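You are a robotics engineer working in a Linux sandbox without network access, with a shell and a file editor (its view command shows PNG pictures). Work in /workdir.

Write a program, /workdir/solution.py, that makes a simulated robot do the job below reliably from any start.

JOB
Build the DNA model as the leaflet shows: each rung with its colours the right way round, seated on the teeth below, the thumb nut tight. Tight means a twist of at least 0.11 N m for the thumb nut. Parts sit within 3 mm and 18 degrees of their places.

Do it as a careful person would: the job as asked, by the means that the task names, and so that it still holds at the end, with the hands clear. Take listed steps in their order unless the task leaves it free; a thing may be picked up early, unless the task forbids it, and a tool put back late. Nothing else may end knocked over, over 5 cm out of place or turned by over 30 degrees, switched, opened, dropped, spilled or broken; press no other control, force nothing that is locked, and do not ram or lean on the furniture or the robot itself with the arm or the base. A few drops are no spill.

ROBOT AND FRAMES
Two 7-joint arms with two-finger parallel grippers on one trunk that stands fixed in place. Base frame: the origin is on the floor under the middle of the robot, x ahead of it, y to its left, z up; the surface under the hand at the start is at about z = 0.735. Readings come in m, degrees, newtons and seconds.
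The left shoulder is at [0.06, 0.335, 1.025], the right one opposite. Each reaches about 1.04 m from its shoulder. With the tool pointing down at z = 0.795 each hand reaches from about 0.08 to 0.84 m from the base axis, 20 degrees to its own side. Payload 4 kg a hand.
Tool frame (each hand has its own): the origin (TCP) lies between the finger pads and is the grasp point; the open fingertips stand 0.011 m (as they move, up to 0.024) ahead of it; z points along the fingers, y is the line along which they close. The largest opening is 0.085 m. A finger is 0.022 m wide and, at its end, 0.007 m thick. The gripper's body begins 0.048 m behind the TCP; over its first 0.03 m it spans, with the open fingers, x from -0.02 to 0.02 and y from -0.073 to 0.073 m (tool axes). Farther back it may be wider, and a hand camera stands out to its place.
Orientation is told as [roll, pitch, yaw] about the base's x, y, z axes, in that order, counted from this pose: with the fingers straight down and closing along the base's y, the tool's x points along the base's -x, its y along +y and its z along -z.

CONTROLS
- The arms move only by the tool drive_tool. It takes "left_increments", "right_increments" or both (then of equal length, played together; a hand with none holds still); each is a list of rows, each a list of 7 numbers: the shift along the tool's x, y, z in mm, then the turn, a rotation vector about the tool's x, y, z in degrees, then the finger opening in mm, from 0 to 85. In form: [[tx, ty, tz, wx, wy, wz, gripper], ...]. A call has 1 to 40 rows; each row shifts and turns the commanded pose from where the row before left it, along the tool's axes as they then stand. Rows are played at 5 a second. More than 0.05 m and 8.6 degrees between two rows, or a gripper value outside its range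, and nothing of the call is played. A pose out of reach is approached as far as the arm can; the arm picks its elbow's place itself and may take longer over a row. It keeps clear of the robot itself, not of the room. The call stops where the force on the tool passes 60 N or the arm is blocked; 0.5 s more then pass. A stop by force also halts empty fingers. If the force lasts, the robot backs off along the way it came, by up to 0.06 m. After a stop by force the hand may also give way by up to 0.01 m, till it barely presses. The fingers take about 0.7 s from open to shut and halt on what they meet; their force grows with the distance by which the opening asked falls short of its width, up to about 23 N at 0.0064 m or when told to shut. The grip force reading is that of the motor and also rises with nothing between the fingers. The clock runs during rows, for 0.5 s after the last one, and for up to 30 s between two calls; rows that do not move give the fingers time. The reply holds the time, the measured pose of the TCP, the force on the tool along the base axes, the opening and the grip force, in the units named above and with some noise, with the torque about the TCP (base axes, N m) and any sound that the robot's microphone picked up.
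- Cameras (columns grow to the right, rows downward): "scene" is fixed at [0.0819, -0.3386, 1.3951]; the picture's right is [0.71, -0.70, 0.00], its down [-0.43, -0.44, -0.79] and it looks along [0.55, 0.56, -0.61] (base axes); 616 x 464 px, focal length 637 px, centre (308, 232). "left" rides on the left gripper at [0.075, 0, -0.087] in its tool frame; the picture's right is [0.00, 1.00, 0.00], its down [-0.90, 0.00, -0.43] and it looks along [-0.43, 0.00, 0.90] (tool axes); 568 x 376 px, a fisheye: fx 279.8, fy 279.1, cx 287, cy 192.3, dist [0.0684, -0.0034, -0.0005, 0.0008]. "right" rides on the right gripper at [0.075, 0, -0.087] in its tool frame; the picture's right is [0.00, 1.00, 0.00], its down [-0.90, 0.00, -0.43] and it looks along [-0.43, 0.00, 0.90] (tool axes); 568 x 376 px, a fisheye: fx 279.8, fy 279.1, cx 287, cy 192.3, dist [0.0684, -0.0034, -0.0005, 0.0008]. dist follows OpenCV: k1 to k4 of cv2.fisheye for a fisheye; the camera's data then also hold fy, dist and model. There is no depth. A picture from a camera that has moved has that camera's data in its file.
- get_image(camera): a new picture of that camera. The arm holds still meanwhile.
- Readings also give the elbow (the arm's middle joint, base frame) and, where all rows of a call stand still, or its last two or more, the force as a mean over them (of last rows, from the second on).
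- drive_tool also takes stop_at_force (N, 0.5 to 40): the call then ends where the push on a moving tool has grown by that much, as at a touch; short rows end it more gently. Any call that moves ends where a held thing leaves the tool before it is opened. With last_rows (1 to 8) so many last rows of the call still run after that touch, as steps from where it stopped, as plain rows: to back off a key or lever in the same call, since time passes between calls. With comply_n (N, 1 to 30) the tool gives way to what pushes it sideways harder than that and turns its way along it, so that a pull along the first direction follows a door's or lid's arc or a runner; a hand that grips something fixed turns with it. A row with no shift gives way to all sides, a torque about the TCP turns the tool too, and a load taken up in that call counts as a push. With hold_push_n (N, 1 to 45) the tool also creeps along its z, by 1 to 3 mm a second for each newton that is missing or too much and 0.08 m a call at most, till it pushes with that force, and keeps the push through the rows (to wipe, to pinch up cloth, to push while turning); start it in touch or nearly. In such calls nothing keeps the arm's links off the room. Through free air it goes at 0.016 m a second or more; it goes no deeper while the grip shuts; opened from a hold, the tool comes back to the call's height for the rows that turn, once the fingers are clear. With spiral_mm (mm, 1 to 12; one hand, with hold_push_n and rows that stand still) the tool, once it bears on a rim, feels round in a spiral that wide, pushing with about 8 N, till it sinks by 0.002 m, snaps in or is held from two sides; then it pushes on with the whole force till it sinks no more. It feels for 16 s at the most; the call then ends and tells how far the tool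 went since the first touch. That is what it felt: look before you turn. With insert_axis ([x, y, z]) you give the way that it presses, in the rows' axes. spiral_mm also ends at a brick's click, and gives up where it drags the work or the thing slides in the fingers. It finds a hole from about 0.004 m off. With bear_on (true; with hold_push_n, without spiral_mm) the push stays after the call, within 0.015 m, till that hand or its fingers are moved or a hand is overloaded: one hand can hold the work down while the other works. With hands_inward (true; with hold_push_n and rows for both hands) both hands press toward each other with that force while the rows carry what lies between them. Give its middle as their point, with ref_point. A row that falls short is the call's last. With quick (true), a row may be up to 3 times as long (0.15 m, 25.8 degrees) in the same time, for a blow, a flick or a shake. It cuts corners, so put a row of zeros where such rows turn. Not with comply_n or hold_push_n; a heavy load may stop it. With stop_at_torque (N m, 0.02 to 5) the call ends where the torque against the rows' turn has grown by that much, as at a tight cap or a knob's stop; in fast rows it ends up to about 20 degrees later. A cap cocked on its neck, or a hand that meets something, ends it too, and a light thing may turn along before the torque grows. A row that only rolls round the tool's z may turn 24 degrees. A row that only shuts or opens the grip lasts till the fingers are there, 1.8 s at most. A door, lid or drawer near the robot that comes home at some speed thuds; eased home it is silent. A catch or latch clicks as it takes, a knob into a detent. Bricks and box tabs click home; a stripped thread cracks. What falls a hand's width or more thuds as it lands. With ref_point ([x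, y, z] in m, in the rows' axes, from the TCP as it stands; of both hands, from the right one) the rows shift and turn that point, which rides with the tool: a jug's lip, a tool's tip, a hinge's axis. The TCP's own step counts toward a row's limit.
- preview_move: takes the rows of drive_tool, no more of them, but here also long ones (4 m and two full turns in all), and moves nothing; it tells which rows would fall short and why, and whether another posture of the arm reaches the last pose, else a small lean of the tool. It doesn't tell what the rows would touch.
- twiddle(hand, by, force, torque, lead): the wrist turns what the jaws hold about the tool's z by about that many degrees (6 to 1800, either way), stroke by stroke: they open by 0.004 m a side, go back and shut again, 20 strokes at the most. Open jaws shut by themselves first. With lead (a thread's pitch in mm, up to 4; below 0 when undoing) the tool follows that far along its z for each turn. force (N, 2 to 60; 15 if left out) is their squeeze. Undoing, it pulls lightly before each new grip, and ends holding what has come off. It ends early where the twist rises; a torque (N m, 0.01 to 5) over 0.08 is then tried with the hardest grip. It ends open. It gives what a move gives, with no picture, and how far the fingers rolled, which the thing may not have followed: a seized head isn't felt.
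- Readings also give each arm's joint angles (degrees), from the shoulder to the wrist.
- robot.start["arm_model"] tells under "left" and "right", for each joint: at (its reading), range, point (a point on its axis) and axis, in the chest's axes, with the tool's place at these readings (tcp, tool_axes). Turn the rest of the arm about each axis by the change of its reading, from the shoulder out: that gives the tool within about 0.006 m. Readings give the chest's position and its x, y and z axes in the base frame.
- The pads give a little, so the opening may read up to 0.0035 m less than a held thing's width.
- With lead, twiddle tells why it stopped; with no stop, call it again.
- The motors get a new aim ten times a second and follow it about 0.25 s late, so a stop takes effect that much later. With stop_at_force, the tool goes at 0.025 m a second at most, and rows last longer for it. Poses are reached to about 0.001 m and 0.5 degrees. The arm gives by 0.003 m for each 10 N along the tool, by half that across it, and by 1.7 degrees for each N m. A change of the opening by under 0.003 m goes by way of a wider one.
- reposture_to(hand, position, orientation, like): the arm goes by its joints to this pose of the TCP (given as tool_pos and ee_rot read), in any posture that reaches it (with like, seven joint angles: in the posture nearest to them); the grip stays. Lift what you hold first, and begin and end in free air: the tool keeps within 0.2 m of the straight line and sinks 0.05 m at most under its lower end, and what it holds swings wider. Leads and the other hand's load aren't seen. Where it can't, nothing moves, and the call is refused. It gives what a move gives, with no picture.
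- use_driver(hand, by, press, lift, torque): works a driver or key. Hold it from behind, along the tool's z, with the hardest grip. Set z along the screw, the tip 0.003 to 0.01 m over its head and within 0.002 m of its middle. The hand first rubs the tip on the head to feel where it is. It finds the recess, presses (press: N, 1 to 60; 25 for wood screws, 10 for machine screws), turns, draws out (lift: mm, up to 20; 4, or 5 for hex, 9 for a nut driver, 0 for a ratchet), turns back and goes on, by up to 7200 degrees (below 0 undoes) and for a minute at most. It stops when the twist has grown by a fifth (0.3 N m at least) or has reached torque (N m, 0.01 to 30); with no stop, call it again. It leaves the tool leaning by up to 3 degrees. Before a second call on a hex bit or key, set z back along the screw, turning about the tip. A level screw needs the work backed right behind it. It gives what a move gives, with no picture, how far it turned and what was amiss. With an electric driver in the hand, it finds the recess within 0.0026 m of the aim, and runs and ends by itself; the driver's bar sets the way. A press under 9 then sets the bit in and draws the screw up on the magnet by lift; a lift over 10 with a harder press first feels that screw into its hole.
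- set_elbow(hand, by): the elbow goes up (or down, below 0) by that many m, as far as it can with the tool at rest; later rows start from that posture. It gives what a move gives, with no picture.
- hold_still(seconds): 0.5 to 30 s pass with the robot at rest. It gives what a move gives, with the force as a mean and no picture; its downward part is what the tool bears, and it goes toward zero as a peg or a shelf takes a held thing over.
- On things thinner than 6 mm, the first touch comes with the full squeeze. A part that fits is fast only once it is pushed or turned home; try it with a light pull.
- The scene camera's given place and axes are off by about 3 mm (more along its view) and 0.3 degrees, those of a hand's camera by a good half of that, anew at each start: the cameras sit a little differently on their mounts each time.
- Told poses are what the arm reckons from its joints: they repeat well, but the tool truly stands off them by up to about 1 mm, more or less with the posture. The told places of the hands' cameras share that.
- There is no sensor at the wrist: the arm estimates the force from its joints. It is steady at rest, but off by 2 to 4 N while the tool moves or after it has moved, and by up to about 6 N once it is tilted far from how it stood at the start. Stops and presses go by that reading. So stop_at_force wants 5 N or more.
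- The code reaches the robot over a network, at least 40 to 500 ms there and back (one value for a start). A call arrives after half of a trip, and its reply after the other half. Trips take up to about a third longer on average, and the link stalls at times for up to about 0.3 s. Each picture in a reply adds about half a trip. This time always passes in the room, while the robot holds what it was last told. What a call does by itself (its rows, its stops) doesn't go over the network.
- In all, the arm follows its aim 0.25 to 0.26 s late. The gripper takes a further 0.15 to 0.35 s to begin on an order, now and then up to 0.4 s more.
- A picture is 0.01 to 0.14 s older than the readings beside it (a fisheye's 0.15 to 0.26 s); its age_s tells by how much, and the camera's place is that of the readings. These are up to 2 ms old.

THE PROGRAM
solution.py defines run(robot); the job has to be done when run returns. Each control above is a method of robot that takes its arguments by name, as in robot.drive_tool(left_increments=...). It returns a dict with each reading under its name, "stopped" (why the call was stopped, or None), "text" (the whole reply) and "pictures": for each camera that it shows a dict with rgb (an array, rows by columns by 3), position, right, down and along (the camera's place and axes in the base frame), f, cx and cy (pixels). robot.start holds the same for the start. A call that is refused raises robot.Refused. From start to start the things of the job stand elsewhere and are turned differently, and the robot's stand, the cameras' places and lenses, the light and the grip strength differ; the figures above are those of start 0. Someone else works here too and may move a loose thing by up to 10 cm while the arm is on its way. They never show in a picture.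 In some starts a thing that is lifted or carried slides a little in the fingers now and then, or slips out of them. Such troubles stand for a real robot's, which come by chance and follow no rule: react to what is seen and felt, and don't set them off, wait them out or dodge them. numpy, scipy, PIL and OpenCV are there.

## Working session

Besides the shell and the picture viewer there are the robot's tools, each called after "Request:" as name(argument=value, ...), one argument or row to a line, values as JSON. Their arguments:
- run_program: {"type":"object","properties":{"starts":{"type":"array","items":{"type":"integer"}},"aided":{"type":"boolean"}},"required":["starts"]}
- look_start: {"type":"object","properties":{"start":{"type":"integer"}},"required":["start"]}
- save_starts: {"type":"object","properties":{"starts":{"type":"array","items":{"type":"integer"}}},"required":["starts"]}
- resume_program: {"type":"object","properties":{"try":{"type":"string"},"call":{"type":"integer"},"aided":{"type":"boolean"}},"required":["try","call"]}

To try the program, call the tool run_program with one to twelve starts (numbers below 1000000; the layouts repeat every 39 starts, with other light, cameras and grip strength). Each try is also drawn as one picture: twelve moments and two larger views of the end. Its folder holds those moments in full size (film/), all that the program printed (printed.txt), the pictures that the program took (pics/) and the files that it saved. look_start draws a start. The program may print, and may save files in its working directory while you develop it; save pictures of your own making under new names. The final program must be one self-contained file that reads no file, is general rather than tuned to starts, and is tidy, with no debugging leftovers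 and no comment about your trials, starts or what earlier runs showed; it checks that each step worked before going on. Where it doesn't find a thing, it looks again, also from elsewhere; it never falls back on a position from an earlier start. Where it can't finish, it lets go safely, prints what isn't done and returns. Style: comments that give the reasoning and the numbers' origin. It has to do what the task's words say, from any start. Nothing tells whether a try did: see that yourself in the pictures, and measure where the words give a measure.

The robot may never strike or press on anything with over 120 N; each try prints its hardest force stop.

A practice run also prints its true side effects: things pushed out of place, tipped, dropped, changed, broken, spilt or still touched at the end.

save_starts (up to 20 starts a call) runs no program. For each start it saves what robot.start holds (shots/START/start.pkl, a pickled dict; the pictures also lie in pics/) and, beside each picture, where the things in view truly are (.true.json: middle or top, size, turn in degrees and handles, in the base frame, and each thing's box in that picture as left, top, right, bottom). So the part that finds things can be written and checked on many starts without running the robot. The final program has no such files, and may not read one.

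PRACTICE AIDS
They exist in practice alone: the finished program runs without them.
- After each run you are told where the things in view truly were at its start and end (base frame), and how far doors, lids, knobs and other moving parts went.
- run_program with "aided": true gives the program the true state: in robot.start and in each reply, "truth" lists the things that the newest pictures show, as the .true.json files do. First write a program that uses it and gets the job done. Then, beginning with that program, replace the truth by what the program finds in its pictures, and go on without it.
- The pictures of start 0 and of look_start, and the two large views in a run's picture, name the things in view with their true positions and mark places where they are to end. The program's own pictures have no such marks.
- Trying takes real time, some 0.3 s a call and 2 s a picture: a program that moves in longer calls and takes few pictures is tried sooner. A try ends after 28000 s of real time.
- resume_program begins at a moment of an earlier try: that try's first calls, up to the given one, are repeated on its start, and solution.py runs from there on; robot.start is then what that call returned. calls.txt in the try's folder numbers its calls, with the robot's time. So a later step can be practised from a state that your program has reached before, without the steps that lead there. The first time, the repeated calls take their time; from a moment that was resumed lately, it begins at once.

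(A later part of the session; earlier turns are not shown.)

```bash
cd /workdir && for s in 0 1; do echo "=== $s"; grep -E "hold base|stroke|twist|nut [0-9]|AGAIN|LET GO|BUILD|ENOUGH|SETBACK|stopped" runs/027_start$s/log.txt | cut -c1-220; done
```

```text
=== 0
 172.5 nut 18 [589.7, 180.0, 949.4, -0.0, 0.0, 0.0] 1.0 gap 6.1 [('helix', [0.588, 0.179, 0.842], 9.0), ('thumb', [0.588, 0.179, 0.95], -65.0)]
 191.8 hold base [529.8, 169.3, 780.0, -180.0, 36.0, -170.0] [0.2 0.4 0.5] [-6.4 -7.2 20.3]
 200.5 nut 20 [589.7, 180.1, 949.5, -0.0, 0.0, 0.0] 0.83 gap 6.1 [('helix', [0.588, 0.179, 0.842], 9.0), ('thumb', [0.588, 0.179, 0.95], -65.0)]
 216.9 twist 0.16 [0.17, 0.21, 0.15, 0.14, 0.14, 0.15]
 216.9 stroke 146 [589.1, 179.8, 969.3, -179.9, 0.5, -105.8] 0.0288 [-3.3  1.4  1.2] 58.5 [-4.4, -7.6, 19.4]
 227.1 twist 0.112 [0.12, 0.11, 0.09, 0.1, 0.11, 0.14]
 247.8 twist -0.085 [-0.08, -0.05, -0.09, -0.1, -0.11, -0.08]
 247.8 stroke 146 [589.0, 178.7, 969.8, 179.7, 0.0, -106.2] 0.0293 [0.4 0.7 5. ] 59.4 [-4.2, -7.6, 18.6]
 257.3 twist -0.093 [-0.1, -0.09, -0.08, -0.09, -0.1, -0.1]
 278.2 twist 0.075 [0.02, 0.07, 0.1, 0.11, 0.07, 0.08]
 278.2 stroke 146 [589.2, 179.5, 969.7, -179.8, -0.2, -106.3] 0.0295 [ 0.3 -1.4  3.9] 59.5 [-4.1, -7.6, 19.7]
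 288.1 twist -0.065 [-0.05, -0.04, -0.06, -0.08, -0.08, -0.08]
 309.0 twist 0.053 [0.07, 0.06, 0.05, 0.04, 0.06, 0.04]
 309.0 stroke 146 [589.2, 180.1, 968.1, -179.9, 0.1, -105.8] 0.0295 [-1.3  0.5  0.9] 58.9 [-5.0, -6.2, 19.4]
 319.0 twist 0.032 [0.01, 0.03, 0.03, 0.02, 0.05, 0.05]
 340.8 twist 0.015 [0.03, 0.01, 0.02, 0.0, 0.02, 0.01]
 340.8 stroke 146 [589.2, 179.5, 967.6, -179.9, -0.1, -106.3] 0.03 [ 0.1 -2.3  4.6] 59.4 [-3.6, -5.7, 19.3]
 350.9 twist -0.115 [-0.12, -0.14, -0.11, -0.11, -0.11, -0.1]
 372.6 twist -0.005 [-0.02, -0.01, -0.01, 0.0, 0.0, 0.01]
 372.6 stroke 146 [589.3, 179.9, 965.4, -179.9, 0.0, -105.7] 0.03 [-1.7 -0.4  1.2] 59.0 [-5.2, -6.5, 20.0]
 382.4 twist -0.01 [0.0, -0.01, -0.01, 0.0, -0.01, -0.03]
 398.2 nut 22 [589.7, 180.3, 946.2, 0.0, -0.0, 0.0] 0.85 gap 2.8 [('helix', [0.589, 0.179, 0.842], 9.0), ('thumb', [0.589, 0.179, 0.947], 135.0)]
 415.6 twist 0.013 [0.01, -0.03, -0.04, 0.01, 0.05, 0.08]
 415.6 stroke 146 [589.5, 179.8, 966.3, -179.9, 0.1, -105.9] 0.0295 [-2.3 -3.6  1.3] 59.0 [-5.3, -5.8, 20.2]
 425.5 twist -0.03 [0.01, -0.04, -0.03, -0.06, -0.03, -0.03]
 445.8 twist 0.148 [0.14, 0.15, 0.14, 0.15, 0.17, 0.14]
 445.8 stroke 146 [589.3, 179.6, 966.0, -179.8, -0.1, -106.1] 0.0293 [-2.  -3.1  4.9] 59.0 [-5.8, -5.6, 19.1]
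 456.3 twist 0.07 [0.09, 0.09, 0.09, 0.06, 0.04, 0.05]
 476.7 twist 0.012 [0.01, 0.03, 0.02, 0.02, 0.0, -0.01]
 476.7 stroke 146 [590.0, 180.2, 964.2, -179.9, 0.0, -106.1] 0.0288 [ 1.2 -0.5 -0.3] 59.1 [-3.3, -5.2, 19.5]
 486.4 twist -0.08 [-0.08, -0.07, -0.08, -0.07, -0.08, -0.1]
 507.4 twist -0.05 [0.02, 0.02, -0.04, -0.08, -0.1, -0.12]
 507.4 stroke 146 [589.9, 182.5, 964.5, 179.8, 0.2, -105.8] 0.0293 [-0.8  2.   1.5] 58.9 [-1.9, -4.9, 18.9]
 517.3 twist -0.05 [-0.05, -0.04, -0.04, -0.05, -0.06, -0.06]
 537.8 twist 0.063 [0.05, 0.05, 0.07, 0.07, 0.08, 0.06]
 537.8 stroke 146 [591.3, 182.0, 964.1, -179.8, 0.1, -105.7] 0.0293 [1.6 1.8 0.4] 59.0 [-1.2, -4.5, 19.5]
 547.9 twist -0.067 [-0.06, -0.06, -0.07, -0.07, -0.06, -0.08]
 568.4 twist 0.04 [-0.07, 0.05, 0.0, 0.12, 0.13, 0.01]
 568.4 stroke 146 [591.8, 182.9, 964.2, -179.7, 0.2, -105.8] 0.0295 [1.6 3.5 6.6] 58.8 [0.2, -3.9, 20.2]
 578.7 twist 0.017 [0.01, 0.01, 0.03, 0.02, 0.02, 0.01]
 594.3 nut 24 [592.4, 181.2, 943.3, 0.0, 0.0, 0.0] 0.83 gap -0.2 [('helix', [0.591, 0.18, 0.842], 9.0), ('thumb', [0.591, 0.18, 0.944], -25.0)]
 610.8 twist 0.003 [-0.01, 0.0, -0.01, 0.01, 0.01, 0.02]
 610.8 stroke 146 [592.1, 180.9, 962.5, -180.0, -0.1, -106.0] 0.0295 [-2.3 -2.8  1.1] 59.2 [-1.1, -4.4, 20.4]
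 620.5 twist 0.082 [0.07, 0.08, 0.09, 0.09, 0.08, 0.08]
 641.0 twist -0.042 [-0.02, -0.04, -0.05, -0.04, -0.06, -0.04]
 641.0 stroke 146 [592.0, 180.6, 962.7, -179.7, 0.0, -106.1] 0.03 [-1.6 -3.1  0.6] 59.4 [-0.1, -3.6, 20.1]
 650.7 twist -0.002 [0.01, -0.01, -0.04, 0.01, 0.0, 0.02]
 669.8 stopped left stopped in row 18 (left hand): the torque grew by the amount asked; the commanded pose is now the measured one [591.8, 181.5, 962.0, -179.9, -0.0, -87.6] [-0.3 -1.1  0.9]
 670.8 twist 0.067 [0.07, 0.08, 0.06, 0.08, 0.08, 0.03]
 670.8 stroke 133 [591.9, 181.7, 962.0, -180.0, 0.0, -93.1] 0.03 [-0.1 -2.4  0.6] 47.8 [0.7, -3.6, 19.5]
 680.6 twist -0.023 [-0.04, 0.0, -0.02, -0.03, -0.02, -0.03]
 696.7 stopped left stopped in row 2 (left hand): the torque grew by the amount asked; the commanded pose is now the measured one [591.6, 181.0, 962.4, 180.0, 0.0, 38.3] [ 0.3 -0.2  2. ]
 697.8 twist 0.012 [0.15, 0.08, 0.01, -0.02, -0.06, -0.09]
 697.8 stroke 8 [592.5, 181.3, 962.4, 179.7, 0.0, 32.4] 0.0295 [ 0.6 -0.5  1.2] -64.7 [0.5, -4.0, 19.7]
 707.5 twist -0.112 [-0.15, -0.13, -0.1, -0.12, -0.09, -0.08]
 719.6 stopped left stopped in row 2 (left hand): the torque grew by the amount asked; the commanded pose is now the measured one [592.7, 181.6, 962.4, 179.7, 0.0, 39.0] [ 0.6 -1.4  0.2]
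 720.7 twist 0.133 [0.22, 0.14, 0.1, 0.14, 0.12, 0.08]
 720.7 stroke 7 [592.2, 181.4, 962.5, 179.9, -0.1, 33.2] 0.0295 [ 1.5 -2.5  0.9] -65.0 [0.2, -3.9, 20.2]
 730.5 twist 0.025 [0.06, 0.01, 0.04, 0.0, 0.02, 0.02]
 743.2 stopped left stopped in row 2 (left hand): the torque grew by the amount asked; the commanded pose is now the measured one [591.7, 181.0, 962.0, 179.8, 0.1, 38.3] [ 2.  -0.2 -0.1]
 744.4 twist 0.102 [0.2, 0.07, 0.06, 0.14, 0.07, 0.07]
 744.4 stroke 7 [592.5, 181.7, 961.9, 179.5, 0.1, 32.7] 0.0295 [1.8 0.3 0.8] -64.0 [0.2, -3.2, 20.2]
 754.3 twist -0.092 [-0.07, -0.08, -0.09, -0.08, -0.1, -0.13]
 769.8 nut 26 [592.9, 180.7, 942.7, 0.0, 0.0, 0.0] 0.91 gap -0.9 [('helix', [0.591, 0.18, 0.842], 10.0), ('thumb', [0.591, 0.18, 0.943], -65.0)]
 774.3 nut 28 [593.0, 181.0, 942.8, -0.0, 0.0, -0.0] 0.85 gap -0.8 [('helix', [0.591, 0.18, 0.842], 10.0), ('thumb', [0.591, 0.18, 0.943], -65.0)]
 785.3 stopped left stopped in row 2 (left hand): the torque grew by the amount asked; the commanded pose is now the measured one [592.1, 181.6, 963.8, -179.9, -0.2, 38.7] [-0.3 -0.3  1.5]
 786.4 twist 0.208 [0.22, 0.2, 0.21, 0.21, 0.23, 0.18]
 786.4 stroke 7 [592.1, 181.5, 963.7, -179.8, -0.2, 32.9] 0.0295 [-1.4 -3.   0.4] -64.2 [0.9, -3.0, 20.5]
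 796.2 twist -0.015 [0.0, -0.01, -0.03, -0.02, -0.01, -0.02]
 796.2 AGAIN True
 811.5 nut 30 [593.0, 181.0, 942.6, -0.0, 0.0, 0.0] 0.82 gap -1.1 [('helix', [0.591, 0.18, 0.842], 10.0), ('thumb', [0.591, 0.18, 0.943], -65.0)]
 817.7 LET GO 0.0 [ 2.9  0.1 10.2]
 827.3 BUILD the part could not be brought into a good grip True
=== 1
 160.9 nut 18 [650.3, 141.4, 949.2, 0.0, -0.0, 0.0] 1.0 gap 6.1 [('helix', [0.65, 0.141, 0.842], 176.0), ('thumb', [0.65, 0.141, 0.95], -77.0)]
 181.4 hold base [587.1, 129.8, 778.6, -180.0, 45.0, -170.0] [0.3 0.2 0.6] [-7.7 -5.5 20. ]
 189.8 nut 20 [650.6, 141.4, 949.7, 0.0, -0.0, -0.0] 0.78 gap 6.5 [('helix', [0.65, 0.141, 0.842], 176.0), ('thumb', [0.65, 0.141, 0.95], -77.0)]
 207.1 twist 0.122 [0.05, 0.14, 0.17, 0.13, 0.06, 0.18]
 207.1 stroke 146 [650.5, 141.1, 968.7, -179.9, 0.0, -106.4] 0.0301 [-3.1 -0.5 -1. ] 66.8 [-5.3, -2.9, 19.9]
 216.2 twist -0.082 [-0.08, -0.08, -0.09, -0.1, -0.08, -0.06]
 229.9 nut 22 [651.4, 141.9, 949.6, 0.0, 0.0, -0.0] 0.82 gap 6.1 [('helix', [0.651, 0.142, 0.842], 175.0), ('thumb', [0.651, 0.142, 0.95], 137.0)]
 243.9 twist 0.017 [0.0, 0.1, 0.08, 0.04, -0.01, -0.11]
 243.9 stroke 146 [650.7, 141.6, 969.5, -179.9, 0.1, -106.4] 0.0294 [-3.3  0.3  0.1] 67.2 [-4.9, -3.7, 19.8]
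 253.1 twist -0.04 [0.0, -0.05, -0.04, -0.04, -0.06, -0.05]
 272.7 twist 0.173 [0.08, 0.13, 0.22, 0.17, 0.27, 0.17]
 272.7 stroke 146 [650.7, 141.5, 968.9, -179.8, -0.1, -106.4] 0.0294 [-2.6 -1.3 -0.4] 67.2 [-4.9, -2.6, 19.1]
 282.1 twist 0.103 [0.1, 0.09, 0.09, 0.1, 0.12, 0.12]
 300.6 stopped left stopped in row 17 (left hand): the torque grew by the amount asked; the commanded pose is now the measured one [651.0, 141.5, 969.0, 180.0, 0.0, -85.5] [-2.3 -0.8 -2. ]
 301.4 twist 0.025 [0.03, 0.01, 0.03, 0.03, 0.0, 0.05]
 301.4 stroke 131 [650.9, 141.5, 969.0, -180.0, 0.0, -91.4] 0.0291 [-1.9 -2.6  0.5] 53.3 [-5.2, -2.5, 19.3]
 309.8 twist 0.063 [0.01, 0.05, 0.08, 0.09, 0.07, 0.08]
 328.8 twist -0.028 [0.0, 0.03, -0.05, -0.07, -0.01, -0.07]
 328.8 stroke 146 [651.0, 142.3, 968.9, 180.0, -0.1, -105.8] 0.0301 [-0.3  3.6  4. ] 67.1 [-5.3, -2.5, 19.3]
 337.7 twist 0.013 [0.02, 0.02, 0.03, 0.01, 0.0, 0.0]
 356.4 twist 0.082 [0.17, 0.19, 0.09, 0.07, 0.01, -0.04]
 356.4 stroke 146 [651.0, 142.0, 967.0, 179.9, 0.2, -106.1] 0.0294 [ 1.9  3.6 -0.4] 67.5 [-3.6, -2.1, 19.8]
 365.4 twist -0.02 [-0.03, 0.0, 0.0, -0.03, -0.03, -0.03]
 384.0 twist -0.0 [0.02, 0.02, -0.07, -0.01, 0.05, -0.01]
 384.0 stroke 146 [651.1, 142.4, 966.2, -179.7, 0.3, -106.1] 0.0291 [-1.6  4.9 -0.6] 67.7 [-3.5, -2.4, 20.1]
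 392.3 twist 0.077 [0.07, 0.07, 0.08, 0.09, 0.07, 0.08]
 406.1 nut 24 [651.8, 141.9, 947.0, -0.0, 0.0, -0.0] 0.8 gap 3.4 [('helix', [0.651, 0.142, 0.842], 175.0), ('thumb', [0.651, 0.142, 0.947], -5.0)]
 420.7 twist -0.015 [0.1, -0.06, -0.01, -0.06, -0.02, -0.04]
 420.7 stroke 146 [650.5, 140.9, 967.7, -179.9, 0.4, -106.0] 0.0288 [-3.9  1.9  3.1] 67.3 [-3.4, -1.8, 19.0]
 429.6 twist 0.013 [0.06, 0.0, 0.02, 0.04, 0.0, -0.04]
 449.9 twist -0.062 [-0.09, -0.13, -0.03, -0.05, -0.1, 0.03]
 449.9 stroke 146 [650.9, 140.8, 965.5, -179.7, 0.3, -106.4] 0.0288 [-4.2  4.  -0.2] 67.7 [-2.7, -0.8, 19.8]
 458.7 twist 0.135 [0.13, 0.14, 0.14, 0.13, 0.13, 0.14]
 477.9 twist -0.035 [0.04, 0.01, 0.0, -0.04, -0.08, -0.14]
 477.9 stroke 146 [651.2, 141.1, 967.9, -180.0, 0.0, -105.9] 0.0291 [-3.   3.   3.4] 67.7 [-2.2, 0.1, 19.8]
 486.7 twist 0.003 [-0.02, -0.01, 0.01, 0.02, 0.02, 0.0]
 504.5 stopped left stopped in row 16 (left hand): the torque grew by the amount asked; the commanded pose is now the measured one [651.5, 143.0, 964.0, -179.6, 0.2, -73.5] [2.9 1.6 0.1]
 505.4 twist 0.062 [0.14, 0.09, 0.1, 0.04, -0.02, 0.02]
 505.4 stroke 119 [651.5, 143.0, 964.0, -179.3, 0.3, -79.4] 0.0291 [-0.9  4.7 -0.8] 42.6 [-3.3, -0.7, 20.5]
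 513.8 twist 0.178 [0.19, 0.18, 0.19, 0.16, 0.18, 0.17]
 533.0 twist -0.028 [-0.07, -0.06, 0.03, 0.01, -0.01, -0.07]
 533.0 stroke 146 [651.9, 142.5, 965.8, 179.9, -0.3, -106.3] 0.0291 [1.1 4.9 2.9] 69.2 [-2.4, 0.1, 21.2]
 541.3 twist -0.068 [-0.04, -0.05, -0.06, -0.07, -0.1, -0.09]
 558.5 stopped left stopped in row 13 (left hand): the torque grew by the amount asked; the commanded pose is now the measured one [651.1, 143.5, 963.5, -179.6, 0.4, -56.2] [1.1 1.5 0.1]
 559.4 twist 0.06 [0.08, 0.06, 0.05, 0.06, 0.04, 0.07]
 559.4 stroke 102 [650.9, 143.6, 963.6, -179.5, 0.4, -62.2] 0.0294 [2.8 2.  1.4] 26.5 [-2.5, -1.9, 19.6]
 567.8 twist 0.03 [0.03, 0.04, 0.02, 0.05, 0.02, 0.02]
 580.5 nut 26 [653.0, 142.0, 944.7, 0.0, -0.0, -0.0] 0.76 gap 1.0 [('helix', [0.652, 0.142, 0.842], 174.0), ('thumb', [0.652, 0.142, 0.944], -102.0)]
 595.3 twist 0.097 [0.11, 0.12, 0.12, 0.04, 0.1, 0.09]
 595.3 stroke 146 [652.3, 142.1, 963.8, 179.9, 0.1, -106.2] 0.0294 [-2.2  3.1 -1.7] 68.7 [-2.4, -0.4, 19.8]
 604.0 twist 0.053 [0.05, 0.03, 0.07, 0.05, 0.05, 0.07]
 618.2 stopped left stopped in row 3 (left hand): the torque grew by the amount asked; the commanded pose is now the measured one [652.7, 142.7, 966.4, 179.9, -0.1, 32.4] [2.4 1.2 0.5]
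 619.1 twist -0.04 [-0.03, -0.03, -0.02, -0.05, -0.05, -0.06]
 619.1 stroke 13 [652.7, 142.7, 966.4, 179.9, -0.1, 26.5] 0.0291 [ 0.7 -2.6  0.5] -54.9 [-1.9, 0.5, 19.3]
 627.6 twist -0.123 [-0.1, -0.11, -0.13, -0.13, -0.14, -0.13]
 643.3 twist 0.013 [0.05, 0.04, 0.03, -0.06, 0.02, 0.0]
 643.3 stroke 146 [652.2, 142.3, 964.5, 179.8, 0.0, -105.9] 0.0301 [-4.1  3.5  4. ] 69.4 [-0.3, 0.7, 18.4]
 652.1 twist 0.055 [0.1, 0.08, 0.06, 0.05, 0.02, 0.02]
 667.1 stopped left stopped in row 6 (left hand): the torque grew by the amount asked; the commanded pose is now the measured one [653.5, 142.3, 963.3, -179.7, -0.3, 5.2] [1.8 0.2 0.1]
 668.0 twist -0.048 [-0.09, -0.13, -0.07, 0.0, 0.01, -0.01]
 668.0 stroke 41 [653.3, 142.1, 963.3, -179.5, -0.3, -1.0] 0.0291 [1.1 1.1 0.3] -29.3 [-0.9, 0.3, 20.0]
 676.4 twist -0.007 [-0.02, 0.01, -0.01, -0.01, 0.0, -0.01]
 688.1 stopped left stopped in row 2 (left hand): the torque grew by the amount asked; the commanded pose is now the measured one [652.8, 142.6, 964.3, -179.9, -0.5, 37.1] [1.4 2.3 1. ]
 689.0 twist 0.123 [0.17, 0.2, 0.18, 0.12, 0.06, 0.01]
 689.0 stroke 8 [652.8, 142.4, 964.3, -179.6, -0.5, 31.5] 0.0294 [ 1.2 -0.6 -0.5] -58.8 [-1.1, 0.1, 19.4]
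 697.2 twist 0.09 [0.09, 0.1, 0.1, 0.08, 0.08, 0.09]
 708.3 stopped left stopped in row 2 (left hand): the torque grew by the amount asked; the commanded pose is now the measured one [653.3, 143.6, 964.2, 179.8, -0.1, 39.3] [3.1 1.1 0.3]
 709.4 twist -0.048 [0.06, -0.03, -0.05, -0.12, -0.02, -0.13]
 709.4 stroke 7 [653.4, 143.3, 964.1, 179.4, -0.4, 33.3] 0.0294 [ 2.   3.2 -0.3] -59.9 [-1.0, 0.3, 20.9]
 717.7 twist 0.017 [0.02, 0.04, 0.03, 0.01, 0.0, 0.0]
 731.1 nut 28 [653.3, 142.1, 943.6, 0.0, -0.0, -0.0] 0.79 gap -0.2 [('helix', [0.652, 0.142, 0.842], 174.0), ('thumb', [0.652, 0.142, 0.943], -78.0)]
 740.6 stopped left stopped in row 2 (left hand): the torque grew by the amount asked; the commanded pose is now the measured one [652.4, 142.2, 963.1, -179.8, -0.1, 37.3] [1.6 1.3 1.4]
 741.6 twist -0.098 [0.05, -0.13, -0.09, -0.15, -0.15, -0.12]
 741.6 stroke 9 [651.8, 142.2, 963.2, -179.4, -0.2, 31.4] 0.0294 [ 1.4  0.7 -0.3] -58.1 [-1.4, 0.0, 19.2]
 751.0 twist -0.02 [-0.01, -0.01, 0.01, -0.04, -0.03, -0.04]
 761.9 stopped left stopped in row 2 (left hand): the torque grew by the amount asked; the commanded pose is now the measured one [652.8, 142.8, 964.7, -179.8, 0.1, 37.7] [ 1.2  1.3 -1. ]
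 762.9 twist 0.165 [0.24, 0.2, 0.18, 0.16, 0.07, 0.14]
 762.9 stroke 8 [652.7, 142.7, 964.7, -179.9, 0.2, 31.8] 0.0294 [ 1.7  1.4 -0.3] -57.8 [-1.2, -0.7, 19.1]
 771.5 twist 0.105 [0.13, 0.11, 0.1, 0.12, 0.08, 0.09]
 781.9 stopped left stopped in row 2 (left hand): the torque grew by the amount asked; the commanded pose is now the measured one [652.7, 142.7, 964.2, -179.8, 0.1, 39.2] [ 1.5  1.1 -0.3]
 783.5 twist -0.053 [0.16, 0.0, 0.0, -0.18, -0.15, -0.15]
 783.5 stroke 6 [652.7, 142.5, 964.2, -179.6, 0.1, 33.5] 0.0294 [ 1.4 -1.3 -0.6] -59.2 [-1.7, 0.7, 19.6]
 792.5 twist -0.182 [-0.18, -0.2, -0.2, -0.18, -0.16, -0.17]
 802.8 stopped left stopped in row 2 (left hand): the torque grew by the amount asked; the commanded pose is now the measured one [652.2, 142.2, 963.5, -179.9, 0.2, 39.7] [2.5 2.6 0.3]
 803.8 twist -0.02 [0.22, 0.05, -0.04, -0.05, -0.09, -0.21]
 803.8 stroke 6 [651.7, 142.2, 963.6, -179.7, 0.1, 34.0] 0.0294 [0.1 2.2 0.3] -59.5 [-1.6, -0.7, 20.0]
 812.3 twist -0.07 [-0.06, -0.05, -0.04, -0.08, -0.11, -0.08]
 823.2 stopped left stopped in row 2 (left hand): the torque grew by the amount asked; the commanded pose is now the measured one [652.2, 142.0, 964.5, -179.6, 0.2, 37.7] [-0.5  3.7  0.8]
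 824.1 twist 0.137 [0.1, 0.15, 0.14, 0.17, 0.14, 0.12]
 824.1 stroke 7 [652.2, 142.0, 964.5, -179.5, 0.1, 32.5] 0.0294 [-1.6 -0.3  0.3] -57.8 [-1.7, -0.3, 20.5]
 832.5 twist 0.033 [0.05, 0.05, 0.01, 0.03, 0.01, 0.05]
 843.5 stopped left stopped in row 2 (left hand): the torque grew by the amount asked; the commanded pose is now the measured one [652.4, 142.2, 964.3, -179.8, -0.1, 38.8] [-1.2  0.7  0.3]
 844.4 twist -0.052 [0.01, -0.02, -0.07, -0.09, -0.07, -0.07]
 844.4 stroke 7 [652.3, 142.2, 964.3, -179.9, -0.1, 33.0] 0.0294 [-0.7  1.1 -0.4] -58.1 [-1.8, -0.3, 20.4]
 853.0 twist -0.132 [-0.16, -0.13, -0.12, -0.13, -0.11, -0.14]
 866.2 nut 30 [653.8, 142.2, 944.6, 0.0, -0.0, -0.0] 0.74 gap 0.6 [('helix', [0.652, 0.142, 0.842], 174.0), ('thumb', [0.652, 0.142, 0.943], -78.0)]
 876.1 stopped left stopped in row 2 (left hand): the torque grew by the amount asked; the commanded pose is now the measured one [653.6, 143.0, 964.9, -179.7, -0.1, 37.8] [ 1.2  1.2 -0.2]
 877.0 twist 0.095 [0.31, 0.25, 0.01, -0.03, 0.01, 0.02]
 877.0 stroke 8 [653.4, 142.8, 964.9, 180.0, -0.2, 32.3] 0.0294 [ 1.   0.7 -0.6] -56.8 [-0.1, -0.1, 20.8]
 885.3 twist -0.065 [-0.1, -0.08, -0.05, -0.06, -0.06, -0.04]
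 896.1 stopped left stopped in row 2 (left hand): the torque grew by the amount asked; the commanded pose is now the measured one [654.0, 143.7, 964.6, -179.6, 0.0, 40.0] [ 1.7  2.6 -1.1]
 897.1 twist 0.095 [0.24, 0.24, 0.13, -0.07, 0.06, -0.03]
 897.1 stroke 6 [653.8, 143.4, 964.7, -179.5, 0.0, 33.9] 0.0294 [1.2 2.1 0.9] -57.9 [-0.8, -0.5, 20.7]
 905.4 twist -0.087 [-0.08, -0.1, -0.1, -0.12, -0.05, -0.07]
 918.8 nut 32 [653.5, 142.2, 943.9, 0.1, -0.0, -0.0] 0.78 gap -0.1 [('helix', [0.652, 0.142, 0.842], 174.0), ('thumb', [0.652, 0.142, 0.943], -79.0)]
 922.4 nut 34 [653.3, 142.3, 943.1, 0.0, -0.0, -0.0] 0.71 gap -0.7 [('helix', [0.652, 0.142, 0.842], 174.0), ('thumb', [0.652, 0.142, 0.943], -79.0)]
 931.7 stopped left stopped in row 2 (left hand): the torque grew by the amount asked; the commanded pose is now the measured one [653.2, 143.5, 963.9, 179.6, 0.0, 38.6] [1.5 1.6 0.2]
 932.6 twist 0.165 [0.3, 0.22, 0.22, 0.21, 0.0, 0.04]
 932.6 stroke 7 [652.7, 143.2, 963.9, 179.8, -0.1, 33.1] 0.0294 [ 0.4 -0.4  0.7] -56.6 [-3.4, -0.2, 20.7]
 940.9 twist -0.027 [-0.04, -0.02, -0.03, -0.03, -0.03, -0.01]
 940.9 AGAIN True
 954.0 nut 36 [653.4, 142.1, 943.0, 0.0, -0.0, -0.0] 0.73 gap -0.6 [('helix', [0.652, 0.142, 0.842], 174.0), ('thumb', [0.652, 0.142, 0.943], -79.0)]
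 959.5 LET GO 0.0 [ 1.5  2.5 11.1]
 968.7 BUILD the part could not be brought into a good grip True
```

```bash
cd /workdir && for s in 2 3 4 25; do echo "=== $s"; grep -E "hold base|stroke|nut [0-9]|AGAIN|LET GO|BUILD|ENOUGH|SETBACK|stopped" runs/027_start$s/log.txt | sed -E 's/stopped (left|right) stopped in (row [0-9]+).*measured one/STOP \2/' | cut -c1-170; done
```

```text
=== 2
 251.5 nut 26 [573.0, 144.1, 949.7, -0.0, -0.0, 0.0] 0.98 gap 6.3 [('helix', [0.573, 0.144, 0.842], -20.0), ('thumb', [0.573, 0.144, 0.95], 113.0)]
 269.9 hold base [516.0, 122.8, 780.1, 180.0, 36.0, -160.0] [-0.4 -0.2  0.9] [-3.7 -6.5 19.8]
 278.9 nut 28 [573.5, 143.9, 950.3, -0.0, 0.0, -0.0] 0.94 gap 6.6 [('helix', [0.573, 0.144, 0.842], -20.0), ('thumb', [0.573, 0.144, 0.95], 113.0)]
 293.4 stroke 146 [572.8, 143.1, 969.1, 179.8, 0.3, -106.0] 0.0292 [-3.6  0.7  1.4] 53.8 [-3.7, -6.7, 19.2]
 321.6 stroke 146 [573.3, 143.5, 969.1, 179.4, -0.1, -106.1] 0.0292 [-3.1 -3.9  1.2] 54.3 [-4.1, -8.4, 21.3]
 350.2 stroke 146 [573.0, 143.7, 968.7, -179.5, -0.4, -106.4] 0.0292 [-3.2 -3.7  0.6] 54.3 [-4.6, -4.9, 19.6]
 378.9 stroke 146 [572.9, 143.1, 969.3, 179.9, -0.2, -105.9] 0.0296 [-5.2 -1.6  3.8] 53.9 [-1.7, -4.8, 19.8]
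 407.8 stroke 146 [572.9, 142.3, 967.3, 179.8, -0.4, -106.3] 0.0299 [-6.2 -3.5 -0.1] 54.5 [-2.0, -5.1, 21.4]
 437.2 stroke 146 [572.4, 141.3, 967.4, 179.9, -0.3, -106.4] 0.0299 [-2.1 -3.6  3.2] 54.4 [-3.1, -5.4, 21.4]
 461.3 nut 30 [573.9, 143.9, 947.5, 0.0, -0.0, -0.0] 0.83 gap 3.6 [('helix', [0.573, 0.144, 0.842], -20.0), ('thumb', [0.573, 0.144, 0.947], -47.0)]
 476.2 stroke 146 [573.2, 143.5, 966.9, 179.9, 0.0, -106.2] 0.0299 [-4.2 -3.2 -0.3] 54.3 [-4.8, -6.6, 21.0]
 504.8 stroke 146 [573.5, 143.8, 966.6, -180.0, -0.1, -106.2] 0.0296 [-5.8 -2.5  1.8] 54.5 [-3.6, -5.6, 18.4]
 533.1 stroke 146 [573.5, 143.8, 966.9, -180.0, -0.1, -106.0] 0.0292 [-4.7 -3.1  4.7] 54.2 [-3.8, -7.6, 21.2]
 564.0 stroke 146 [573.0, 143.4, 964.1, 179.8, 0.0, -105.9] 0.0289 [-2.4  0.  -1. ] 53.9 [-4.5, -4.7, 19.8]
 588.4 nut 32 [574.4, 143.9, 946.4, 0.0, 0.0, 0.0] 0.89 gap 2.3 [('helix', [0.573, 0.144, 0.842], -20.0), ('thumb', [0.573, 0.144, 0.945], 89.0)]
 603.1 stroke 146 [573.5, 143.2, 966.7, 179.1, -0.1, -106.1] 0.0292 [-8.  -0.7  2.2] 55.0 [-0.8, -3.4, 19.0]
 631.8 stroke 146 [573.0, 141.0, 966.3, 179.3, 0.0, -106.2] 0.0292 [-4.9 -4.2  4.9] 55.1 [-1.0, -1.8, 19.5]
 661.0 stroke 146 [572.8, 140.7, 965.0, -179.9, -0.7, -106.4] 0.0292 [-5.9 -2.1  0.9] 55.1 [-2.1, -3.7, 19.9]
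 690.0 stroke 146 [573.3, 141.4, 964.1, 179.8, -0.3, -106.5] 0.0292 [-3.9 -5.4  3.4] 55.6 [-2.7, -2.7, 19.4]
 717.1 STOP row 14 [574.9, 142.4, 964.2, -179.9, -0.3, -59.1] [-1.2  0.   2.8]
 718.1 stroke 104 [574.5, 142.1, 964.2, 179.7, 0.0, -64.3] 0.0299 [-0.1 -0.2  1.4] 17.7 [-3.6, -2.9, 19.6]
 741.0 nut 34 [575.0, 143.4, 943.6, 0.0, 0.0, -0.0] 0.79 gap -0.6 [('helix', [0.574, 0.144, 0.842], -20.0), ('thumb', [0.574, 0.144, 0.943], 113.0)]
 745.0 nut 36 [575.0, 143.4, 943.6, 0.0, -0.0, -0.0] 0.83 gap -0.7 [('helix', [0.574, 0.144, 0.842], -20.0), ('thumb', [0.574, 0.144, 0.943], 113.0)]
 755.3 STOP row 2 [575.6, 144.5, 964.8, -179.9, -0.1, 37.7] [-1.8 -1.4  0.2]
 756.2 stroke 7 [574.8, 143.5, 965.0, -179.8, -0.2, 32.7] 0.0292 [-1.5 -3.9  0.7] -68.5 [-3.0, -3.3, 21.2]
 765.2 AGAIN True
 779.3 nut 38 [575.1, 142.4, 942.6, 0.0, -0.0, 0.0] 0.67 gap -1.5 [('helix', [0.575, 0.143, 0.842], -22.0), ('thumb', [0.575, 0.143, 0.943], 111.0)]
 785.7 LET GO 0.2 [ 0.1 -0.3  8.4]
 794.1 BUILD the part could not be brought into a good grip True
=== 3
 136.3 nut 18 [629.5, 105.2, 949.7, 0.0, -0.0, -0.0] 0.99 gap 6.3 [('helix', [0.629, 0.106, 0.842], 176.0), ('thumb', [0.629, 0.106, 0.95], -59.0)]
 155.9 hold base [568.1, 82.9, 778.9, 180.0, 45.0, -160.0] [-0.6  0.4  0.5] [-10.8  -5.   20.8]
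 163.3 nut 20 [629.7, 105.1, 949.9, 0.0, -0.0, 0.0] 0.97 gap 6.4 [('helix', [0.629, 0.106, 0.842], 176.0), ('thumb', [0.629, 0.106, 0.95], -59.0)]
 177.7 stroke 146 [629.1, 104.9, 969.6, 179.5, -0.2, -105.8] 0.0292 [-0.9 -2.5  0.1] 62.0 [-9.9, -3.6, 20.0]
 205.2 stroke 146 [629.7, 105.9, 969.5, -179.9, -0.2, -105.8] 0.0296 [-1.2 -3.2 -0.4] 61.2 [-9.7, -2.9, 20.1]
 231.1 stroke 146 [630.3, 104.6, 968.6, 179.8, 0.2, -106.1] 0.0299 [ 0.7  2.3 -1.5] 61.6 [-8.9, -2.0, 19.7]
 256.8 stroke 146 [630.3, 104.5, 968.4, -179.9, -0.4, -106.4] 0.0299 [ 1.5 -0.6  2. ] 62.1 [-9.2, -1.8, 19.4]
 283.7 stroke 146 [629.9, 105.3, 968.1, -179.8, 0.1, -105.9] 0.0296 [ 1.7 -0.2 -0.3] 61.4 [-8.9, -1.9, 20.0]
 308.9 stroke 146 [629.4, 104.3, 968.3, -179.9, 0.2, -106.1] 0.0292 [ 1.1 -3.5  1.7] 61.1 [-7.5, -1.4, 18.9]
 330.3 nut 22 [630.7, 104.8, 946.0, -0.1, 0.0, 0.0] 0.93 gap 2.5 [('helix', [0.631, 0.106, 0.842], 175.0), ('thumb', [0.631, 0.106, 0.947], 147.0)]
 343.1 STOP row 15 [630.6, 105.1, 965.9, 179.5, -0.1, -72.7] [ 1.  -1.3 -1.5]
 343.9 stroke 118 [630.6, 105.1, 965.9, 179.5, -0.2, -78.4] 0.0292 [-0.2 -2.3 -1.3] 35.7 [-7.7, -2.0, 19.9]
 366.0 STOP row 9 [630.4, 105.4, 966.1, 179.9, 0.0, -16.6] [ 0.4 -0.5 -0.7]
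 366.8 stroke 62 [630.1, 105.4, 966.1, 179.9, -0.1, -22.5] 0.0292 [ 0.4  0.8 -0.9] -17.0 [-7.8, -1.9, 19.6]
 390.0 stroke 146 [630.4, 105.0, 965.7, -179.8, -0.2, -106.4] 0.0289 [-1.1 -1.1  2.6] 62.0 [-7.2, -1.4, 19.6]
 416.4 stroke 146 [630.6, 104.6, 965.7, 179.4, 0.1, -106.2] 0.0292 [-0.2 -0.1  1.8] 62.0 [-7.1, -1.1, 20.1]
 442.5 stroke 146 [630.1, 105.4, 963.1, 179.7, 0.0, -106.0] 0.0292 [-0.5  1.  -2.1] 61.4 [-6.5, -1.4, 20.6]
 467.7 stroke 146 [630.2, 105.3, 964.0, -179.8, 0.0, -105.9] 0.0296 [-0.5 -0.6 -0.6] 61.1 [-6.3, -1.0, 20.6]
 488.5 nut 24 [631.0, 104.7, 943.4, -0.0, -0.0, -0.0] 0.95 gap 0.0 [('helix', [0.631, 0.105, 0.842], 175.0), ('thumb', [0.631, 0.105, 0.945], 97.0)]
 502.1 stroke 146 [630.6, 104.8, 962.5, 179.8, -0.2, -106.3] 0.0299 [ 0.2  2.8 -1.3] 61.8 [-5.5, -0.5, 20.1]
 527.9 stroke 146 [630.4, 104.3, 963.8, -179.9, 0.4, -106.3] 0.0299 [1.1 0.8 4.3] 61.6 [-5.0, 0.1, 20.2]
 552.9 stroke 146 [631.0, 103.4, 963.3, 179.7, -0.1, -106.3] 0.0296 [-2.9 -2.4  3.7] 62.1 [-4.3, -0.1, 20.5]
 577.0 STOP row 12 [631.0, 104.0, 960.3, 180.0, 0.0, -42.1] [-0.1 -0.9  0. ]
 577.8 stroke 87 [631.3, 103.9, 960.2, 179.8, 0.1, -47.1] 0.0289 [-0.9  1.  -1.2] 6.2 [-4.8, 0.4, 20.3]
 597.1 nut 26 [631.6, 103.6, 941.5, -0.0, 0.0, 0.0] 0.92 gap -1.7 [('helix', [0.632, 0.105, 0.842], 173.0), ('thumb', [0.632, 0.105, 0.943], -62.0)]
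 600.4 nut 28 [632.4, 103.3, 942.6, -0.0, 0.0, 0.0] 0.92 gap -0.6 [('helix', [0.632, 0.105, 0.842], 173.0), ('thumb', [0.632, 0.105, 0.943], -62.0)]
 609.6 STOP row 2 [631.4, 101.5, 963.9, 179.5, -0.3, 39.1] [ 1.2 -1.8 -1.4]
 610.4 stroke 6 [631.2, 100.7, 963.7, -179.7, -0.2, 34.1] 0.0292 [-1.  -4.4  0. ] -69.2 [-3.3, 2.8, 19.2]
 618.6 AGAIN True
 631.2 nut 30 [633.5, 100.6, 941.8, -0.0, 0.0, 0.0] 0.9 gap -1.5 [('helix', [0.633, 0.101, 0.842], 168.0), ('thumb', [0.633, 0.101, 0.943], -67.0)]
 636.5 LET GO 0.2 [-0.9  5.   8.8]
 646.0 BUILD the part could not be brought into a good grip True
=== 4
 170.7 nut 18 [485.9, 158.4, 949.5, 0.0, -0.0, -0.0] 0.98 gap 6.1 [('helix', [0.486, 0.159, 0.842], -170.0), ('thumb', [0.486, 0.159, 0.95], -59.0)]
 197.7 hold base [506.9, 100.4, 780.0, 180.0, 36.0, -70.0] [ 0.4 -0.6  0.6] [-4.1 -7.5 19.4]
 206.6 nut 20 [486.2, 158.2, 949.3, 0.0, -0.0, -0.0] 0.97 gap 6.1 [('helix', [0.486, 0.159, 0.842], -170.0), ('thumb', [0.486, 0.159, 0.95], -59.0)]
 225.4 stroke 146 [485.4, 158.1, 969.4, 179.6, -0.3, -136.0] 0.0293 [1.4 0.7 0. ] 73.1 [-4.9, -6.9, 18.5]
 257.6 stroke 146 [486.0, 157.8, 968.0, 179.2, -0.1, -136.0] 0.0295 [-3.1  0.7 -0.1] 72.8 [-3.0, -6.4, 19.6]
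 285.1 STOP row 3 [486.7, 157.8, 969.7, 179.8, 0.2, -3.1] [-0.9 -0.6 -1.1]
 286.2 stroke 19 [486.8, 157.6, 969.7, 179.7, 0.2, -9.0] 0.03 [-2.3  0.  -1.3] -34.5 [-2.4, -5.7, 20.3]
 311.0 STOP row 4 [486.0, 158.7, 967.9, -179.7, -0.1, -9.9] [-0.8 -0.2 -0.4]
 312.2 stroke 26 [486.1, 158.7, 967.9, -179.7, -0.1, -15.7] 0.0295 [-1.9 -0.8  0.3] -29.1 [-1.5, -5.3, 19.9]
 336.1 STOP row 3 [486.6, 158.0, 968.5, 180.0, 0.0, 1.0] [1.7 0.9 0.7]
 337.2 stroke 15 [486.4, 158.2, 968.4, -179.3, 0.0, -5.2] 0.0293 [ 1.1  1.6 -0.4] -37.9 [-1.9, -4.4, 20.6]
 366.5 stroke 146 [486.4, 159.2, 967.4, 179.9, -0.1, -136.0] 0.03 [3.4 0.4 0.8] 74.0 [-3.0, -3.5, 18.9]
 393.4 nut 22 [486.5, 159.2, 947.9, 0.0, -0.0, -0.0] 0.98 gap 4.8 [('helix', [0.486, 0.16, 0.842], -170.0), ('thumb', [0.486, 0.16, 0.949], 161.0)]
 409.9 stroke 146 [486.1, 159.6, 968.4, 179.6, -0.4, -136.3] 0.03 [-3.2  0.9  3.5] 74.3 [-2.3, -4.2, 19.2]
 442.4 stroke 146 [486.2, 160.2, 966.3, 179.4, 0.0, -136.3] 0.03 [-5.3 -0.4 -0.6] 74.6 [-1.3, -3.2, 19.3]
 474.4 stroke 146 [487.3, 160.0, 966.2, 179.7, -0.2, -135.9] 0.0295 [ 1.8  1.1 -0.4] 74.5 [-0.1, -2.2, 20.1]
 507.5 stroke 146 [488.1, 160.1, 966.3, 179.3, 0.4, -135.8] 0.0288 [1.7 1.9 3.6] 74.6 [0.9, -2.9, 19.9]
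 538.9 STOP row 13 [487.4, 159.3, 965.0, 179.6, -0.3, -86.3] [ 0.8 -0.2 -0.8]
 540.1 stroke 102 [487.7, 159.6, 964.9, 179.4, -0.1, -92.1] 0.0293 [ 2.2 -0.7  0.2] 37.9 [0.9, -3.4, 20.1]
 569.6 STOP row 16 [487.2, 159.7, 966.5, 179.8, -0.1, -108.7] [ 0.7 -0.2 -0.7]
 570.7 stroke 125 [487.3, 159.6, 966.5, 179.6, 0.0, -114.6] 0.03 [ 1.1  0.3 -0.7] 57.0 [-0.4, -3.9, 20.5]
 597.2 nut 24 [487.4, 161.1, 945.3, -0.0, -0.0, -0.0] 0.95 gap 2.2 [('helix', [0.487, 0.162, 0.842], -172.0), ('thumb', [0.487, 0.162, 0.946], 70.0)]
 611.7 STOP row 10 [487.5, 160.7, 965.6, 179.7, -0.1, -56.5] [ 1.  -0.2 -0.6]
 612.8 stroke 72 [487.0, 160.4, 965.5, 179.6, -0.1, -62.4] 0.03 [ 2.1 -1.2 -0.3] 12.8 [-0.5, -1.8, 21.1]
 638.4 STOP row 5 [487.8, 161.2, 965.5, 179.8, 0.0, -12.2] [ 1.3  0.5 -1.1]
 639.5 stroke 28 [488.2, 160.8, 965.7, 179.1, 0.2, -18.0] 0.0293 [-3.  -1.3 -0.5] -24.4 [-0.5, -1.4, 20.4]
 669.3 stroke 146 [486.9, 161.5, 964.8, 179.3, 0.0, -136.2] 0.0293 [-3.9  0.3 -0.6] 76.0 [-0.4, -1.3, 19.0]
 696.8 STOP row 4 [486.8, 161.4, 965.2, 179.6, 0.2, -4.0] [-0.6  0.3  0. ]
 697.9 stroke 20 [487.0, 161.0, 965.3, 179.3, 0.3, -10.3] 0.0295 [-1.2 -0.9 -0.2] -30.2 [-0.7, -1.5, 20.4]
 727.0 stroke 146 [487.5, 161.0, 964.0, 179.6, -0.1, -135.8] 0.03 [ 1.4  0.3 -0.5] 75.8 [0.0, -0.6, 19.8]
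 758.4 stroke 146 [487.4, 160.9, 963.8, 179.5, 0.1, -135.7] 0.03 [-3.2  0.6 -0.7] 75.5 [0.2, -0.8, 19.8]
 785.3 nut 26 [487.8, 161.6, 943.1, 0.0, 0.0, 0.0] 0.93 gap -0.1 [('helix', [0.487, 0.162, 0.842], -172.0), ('thumb', [0.487, 0.162, 0.944], -132.0)]
 802.5 STOP row 14 [487.5, 160.9, 962.8, 179.8, 0.2, -92.5] [-1.5 -0.4 -0.1]
 803.6 stroke 108 [487.6, 160.8, 962.9, 179.8, 0.2, -98.3] 0.0295 [-3.2 -0.9 -1. ] 44.0 [1.7, 1.3, 18.4]
 832.0 STOP row 9 [488.4, 161.1, 963.1, 179.7, 0.2, -47.8] [ 2.2  0.5 -0.8]
 833.2 stroke 64 [488.4, 160.8, 963.0, 179.4, 0.3, -53.7] 0.0293 [-0.5  0.1 -0.8] 7.0 [1.4, -0.6, 19.8]
 859.5 STOP row 7 [487.1, 162.0, 963.2, 179.9, 0.4, -33.9] [-0.9 -0.8 -0.2]
 860.7 stroke 50 [487.2, 161.8, 963.2, 179.9, 0.4, -39.8] 0.0288 [ 0.8 -0.4  0.6] -4.2 [0.5, -1.4, 19.4]
 887.6 STOP row 10 [487.9, 161.9, 962.6, 179.9, 0.3, -57.3] [ 0.5 -0.2  0.1]
 888.7 stroke 73 [487.4, 162.1, 962.6, -179.5, 0.3, -62.9] 0.03 [-0.1  0.4  0. ] 15.4 [0.8, -0.6, 19.3]
 913.6 STOP row 2 [489.7, 162.3, 963.1, -179.9, 0.1, 9.0] [3.  0.3 0.5]
 914.7 stroke 6 [489.4, 162.6, 963.0, -179.6, 0.3, 4.1] 0.0295 [ 3.4  0.2 -1.2] -41.2 [-1.0, 0.3, 19.7]
 942.1 nut 28 [490.8, 162.2, 942.4, 0.0, 0.0, 0.0] 0.84 gap -1.2 [('helix', [0.491, 0.164, 0.842], -177.0), ('thumb', [0.491, 0.163, 0.943], -66.0)]
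 947.1 nut 30 [491.1, 162.6, 942.7, 0.0, 0.0, 0.0] 0.81 gap -1.1 [('helix', [0.491, 0.164, 0.842], -177.0), ('thumb', [0.491, 0.163, 0.943], -66.0)]
 959.1 STOP row 2 [492.6, 163.2, 962.8, -179.8, -0.2, 8.7] [ 2.1  0.2 -0.5]
 960.4 stroke 7 [492.4, 163.2, 962.7, -179.9, -0.1, 3.5] 0.0293 [ 0.9 -0.4 -0.8] -40.0 [-0.4, 1.2, 19.8]
 970.7 AGAIN True
 986.7 SETBACK the nut is not on the rod
1002.1 BUILD the nut is not on the rod True
=== 25
 108.0 SETBACK the part has slid in the fingers
 273.7 nut 30 [442.4, 84.1, 949.4, 0.0, 0.0, -0.0] 0.98 gap 6.2 [('helix', [0.441, 0.084, 0.842], 39.0), ('thumb', [0.441, 0.084, 0.95], -175.0)]
 297.2 hold base [472.7, 32.0, 779.8, 180.0, 36.0, -60.0] [-0.6  0.2 -0.1] [-4.3 -3.2 19.7]
 305.8 nut 32 [442.3, 84.0, 949.3, 0.0, 0.0, 0.0] 0.96 gap 6.2 [('helix', [0.441, 0.084, 0.842], 39.0), ('thumb', [0.441, 0.084, 0.95], -175.0)]
 319.4 STOP row 12 [441.8, 84.8, 969.4, 179.8, -0.4, -77.9] [ 2.2 -0.3 -0.7]
 320.3 stroke 94 [441.8, 84.8, 969.4, 179.9, -0.4, -83.6] 0.03 [ 2.5 -1.3  0.3] 18.1 [-6.1, -4.0, 19.8]
 348.1 stroke 146 [442.1, 83.9, 969.4, 179.6, -0.2, -136.3] 0.0296 [-2.  -0.5  4. ] 62.7 [-7.1, -4.8, 19.7]
 376.2 stroke 146 [442.5, 84.0, 967.8, 179.5, -0.3, -136.2] 0.03 [-1.3 -1.7  0.4] 62.7 [-5.4, -4.3, 19.6]
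 404.8 stroke 146 [441.6, 84.3, 967.3, 179.6, -0.2, -136.1] 0.03 [-2.5 -0.6  0.7] 62.9 [-5.3, -3.8, 20.2]
 434.3 stroke 146 [442.1, 84.1, 967.8, 179.9, 0.0, -135.9] 0.03 [-1.1 -0.8  4.5] 62.3 [-5.7, -3.6, 20.4]
 463.8 stroke 146 [442.1, 84.6, 965.0, 179.7, -0.4, -136.4] 0.0293 [-1.7 -1.9 -2.8] 63.2 [-5.3, -3.4, 20.3]
 486.6 nut 34 [442.3, 84.7, 945.9, 0.0, 0.0, 0.0] 0.97 gap 3.0 [('helix', [0.442, 0.085, 0.842], 38.0), ('thumb', [0.442, 0.085, 0.947], 86.0)]
 500.7 stroke 146 [442.2, 85.3, 966.3, 179.8, -0.3, -136.0] 0.0289 [-0.5 -0.1  4.6] 62.7 [-4.9, -1.6, 18.7]
 531.5 stroke 146 [442.5, 84.3, 964.6, -179.5, -0.2, -136.0] 0.0293 [ 1.2  0.3 -1.6] 62.5 [-5.9, -4.2, 20.9]
 561.5 stroke 146 [441.7, 84.7, 963.6, 179.8, -0.4, -136.0] 0.0296 [-3.  -0.7  0.2] 62.7 [-4.7, -2.4, 19.9]
 589.3 stroke 146 [442.4, 85.4, 964.2, 179.8, 0.1, -136.0] 0.0296 [2.8 0.6 0.3] 62.8 [-4.7, -3.5, 19.7]
 619.6 stroke 146 [442.4, 84.9, 963.8, 179.9, -0.2, -135.8] 0.03 [ 0.2  2.7 -2.6] 62.8 [-3.8, -3.2, 19.8]
 647.8 stroke 146 [441.3, 84.5, 964.2, 179.7, -0.1, -136.1] 0.03 [-2.1 -0.5  4.9] 62.8 [-4.6, -4.3, 20.9]
 671.1 nut 36 [442.1, 84.6, 943.7, 0.0, 0.0, 0.0] 0.96 gap 0.7 [('helix', [0.441, 0.085, 0.842], 38.0), ('thumb', [0.441, 0.085, 0.944], -73.0)]
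 686.2 STOP row 18 [441.7, 85.2, 964.0, 179.8, -0.0, -118.7] [ 0.   0.2 -0.3]
 687.1 stroke 135 [441.8, 84.9, 964.1, 179.7, 0.1, -124.9] 0.0296 [-0.2  0.8  0.2] 53.7 [-4.6, -3.1, 19.7]
 715.5 stroke 146 [441.1, 84.6, 963.7, 179.7, 0.1, -136.4] 0.0296 [-2.3 -1.3  0.9] 63.3 [-4.3, -1.7, 19.7]
 742.8 stroke 146 [441.6, 84.9, 964.1, -180.0, 0.1, -135.8] 0.03 [-2.1 -0.2  4.4] 62.9 [-4.8, -1.8, 19.7]
 767.7 STOP row 4 [442.6, 84.7, 960.1, 179.9, -0.4, -14.4] [ 1.8  1.1 -0.9]
 768.6 stroke 30 [442.2, 84.8, 960.0, 179.9, -0.5, -20.0] 0.03 [1.4 1.1 0.1] -35.1 [-3.6, -1.2, 19.8]
 788.9 STOP row 3 [442.3, 84.6, 962.8, -179.8, 0.1, -0.0] [ 2.1  2.  -0.8]
 789.8 stroke 16 [442.3, 84.3, 962.9, 179.7, 0.1, -6.3] 0.0293 [ 2.3  1.1 -1.3] -46.2 [-4.5, -1.3, 19.7]
 809.5 STOP row 2 [441.7, 85.1, 962.0, 179.8, 0.1, 8.8] [ 0.3  0.2 -0.3]
 810.4 stroke 7 [441.5, 84.7, 961.9, 179.4, 0.0, 3.3] 0.03 [ 1.3  0.2 -0.1] -53.7 [-5.0, -1.3, 20.1]
 832.7 nut 38 [441.8, 84.9, 941.9, 0.0, -0.0, -0.0] 0.97 gap -1.0 [('helix', [0.441, 0.085, 0.842], 38.0), ('thumb', [0.441, 0.085, 0.943], -176.0)]
 843.0 STOP row 2 [440.9, 85.1, 962.1, 180.0, 0.2, 8.8] [ 0.7  0.2 -0.2]
 843.9 stroke 7 [441.1, 85.4, 962.1, -179.7, 0.3, 3.3] 0.03 [-1.1 -1.3 -0.6] -53.9 [-3.6, -0.3, 19.0]
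 866.3 nut 40 [441.9, 84.9, 941.5, 0.0, 0.0, 0.0] 0.97 gap -1.2 [('helix', [0.441, 0.085, 0.842], 38.0), ('thumb', [0.441, 0.085, 0.943], -176.0)]
 870.1 nut 42 [442.1, 84.7, 942.2, 0.0, 0.0, -0.0] 0.98 gap -0.6 [('helix', [0.441, 0.085, 0.842], 38.0), ('thumb', [0.441, 0.085, 0.943], -176.0)]
 880.4 STOP row 2 [442.7, 85.1, 961.7, 180.0, 0.3, 9.3] [-0.7  0.8 -0.7]
 881.3 stroke 6 [443.1, 85.1, 961.7, 179.5, 0.1, 4.0] 0.03 [ 0.9  0.1 -1.7] -54.1 [-4.3, -0.4, 19.5]
 889.8 AGAIN True
 903.7 nut 44 [442.0, 84.7, 941.9, 0.0, 0.0, 0.0] 0.97 gap -0.8 [('helix', [0.441, 0.085, 0.842], 38.0), ('thumb', [0.441, 0.085, 0.943], -176.0)]
 909.9 LET GO 0.2 [-2.4  1.9  9. ]
 918.7 BUILD the part has slid in the fingers True
```

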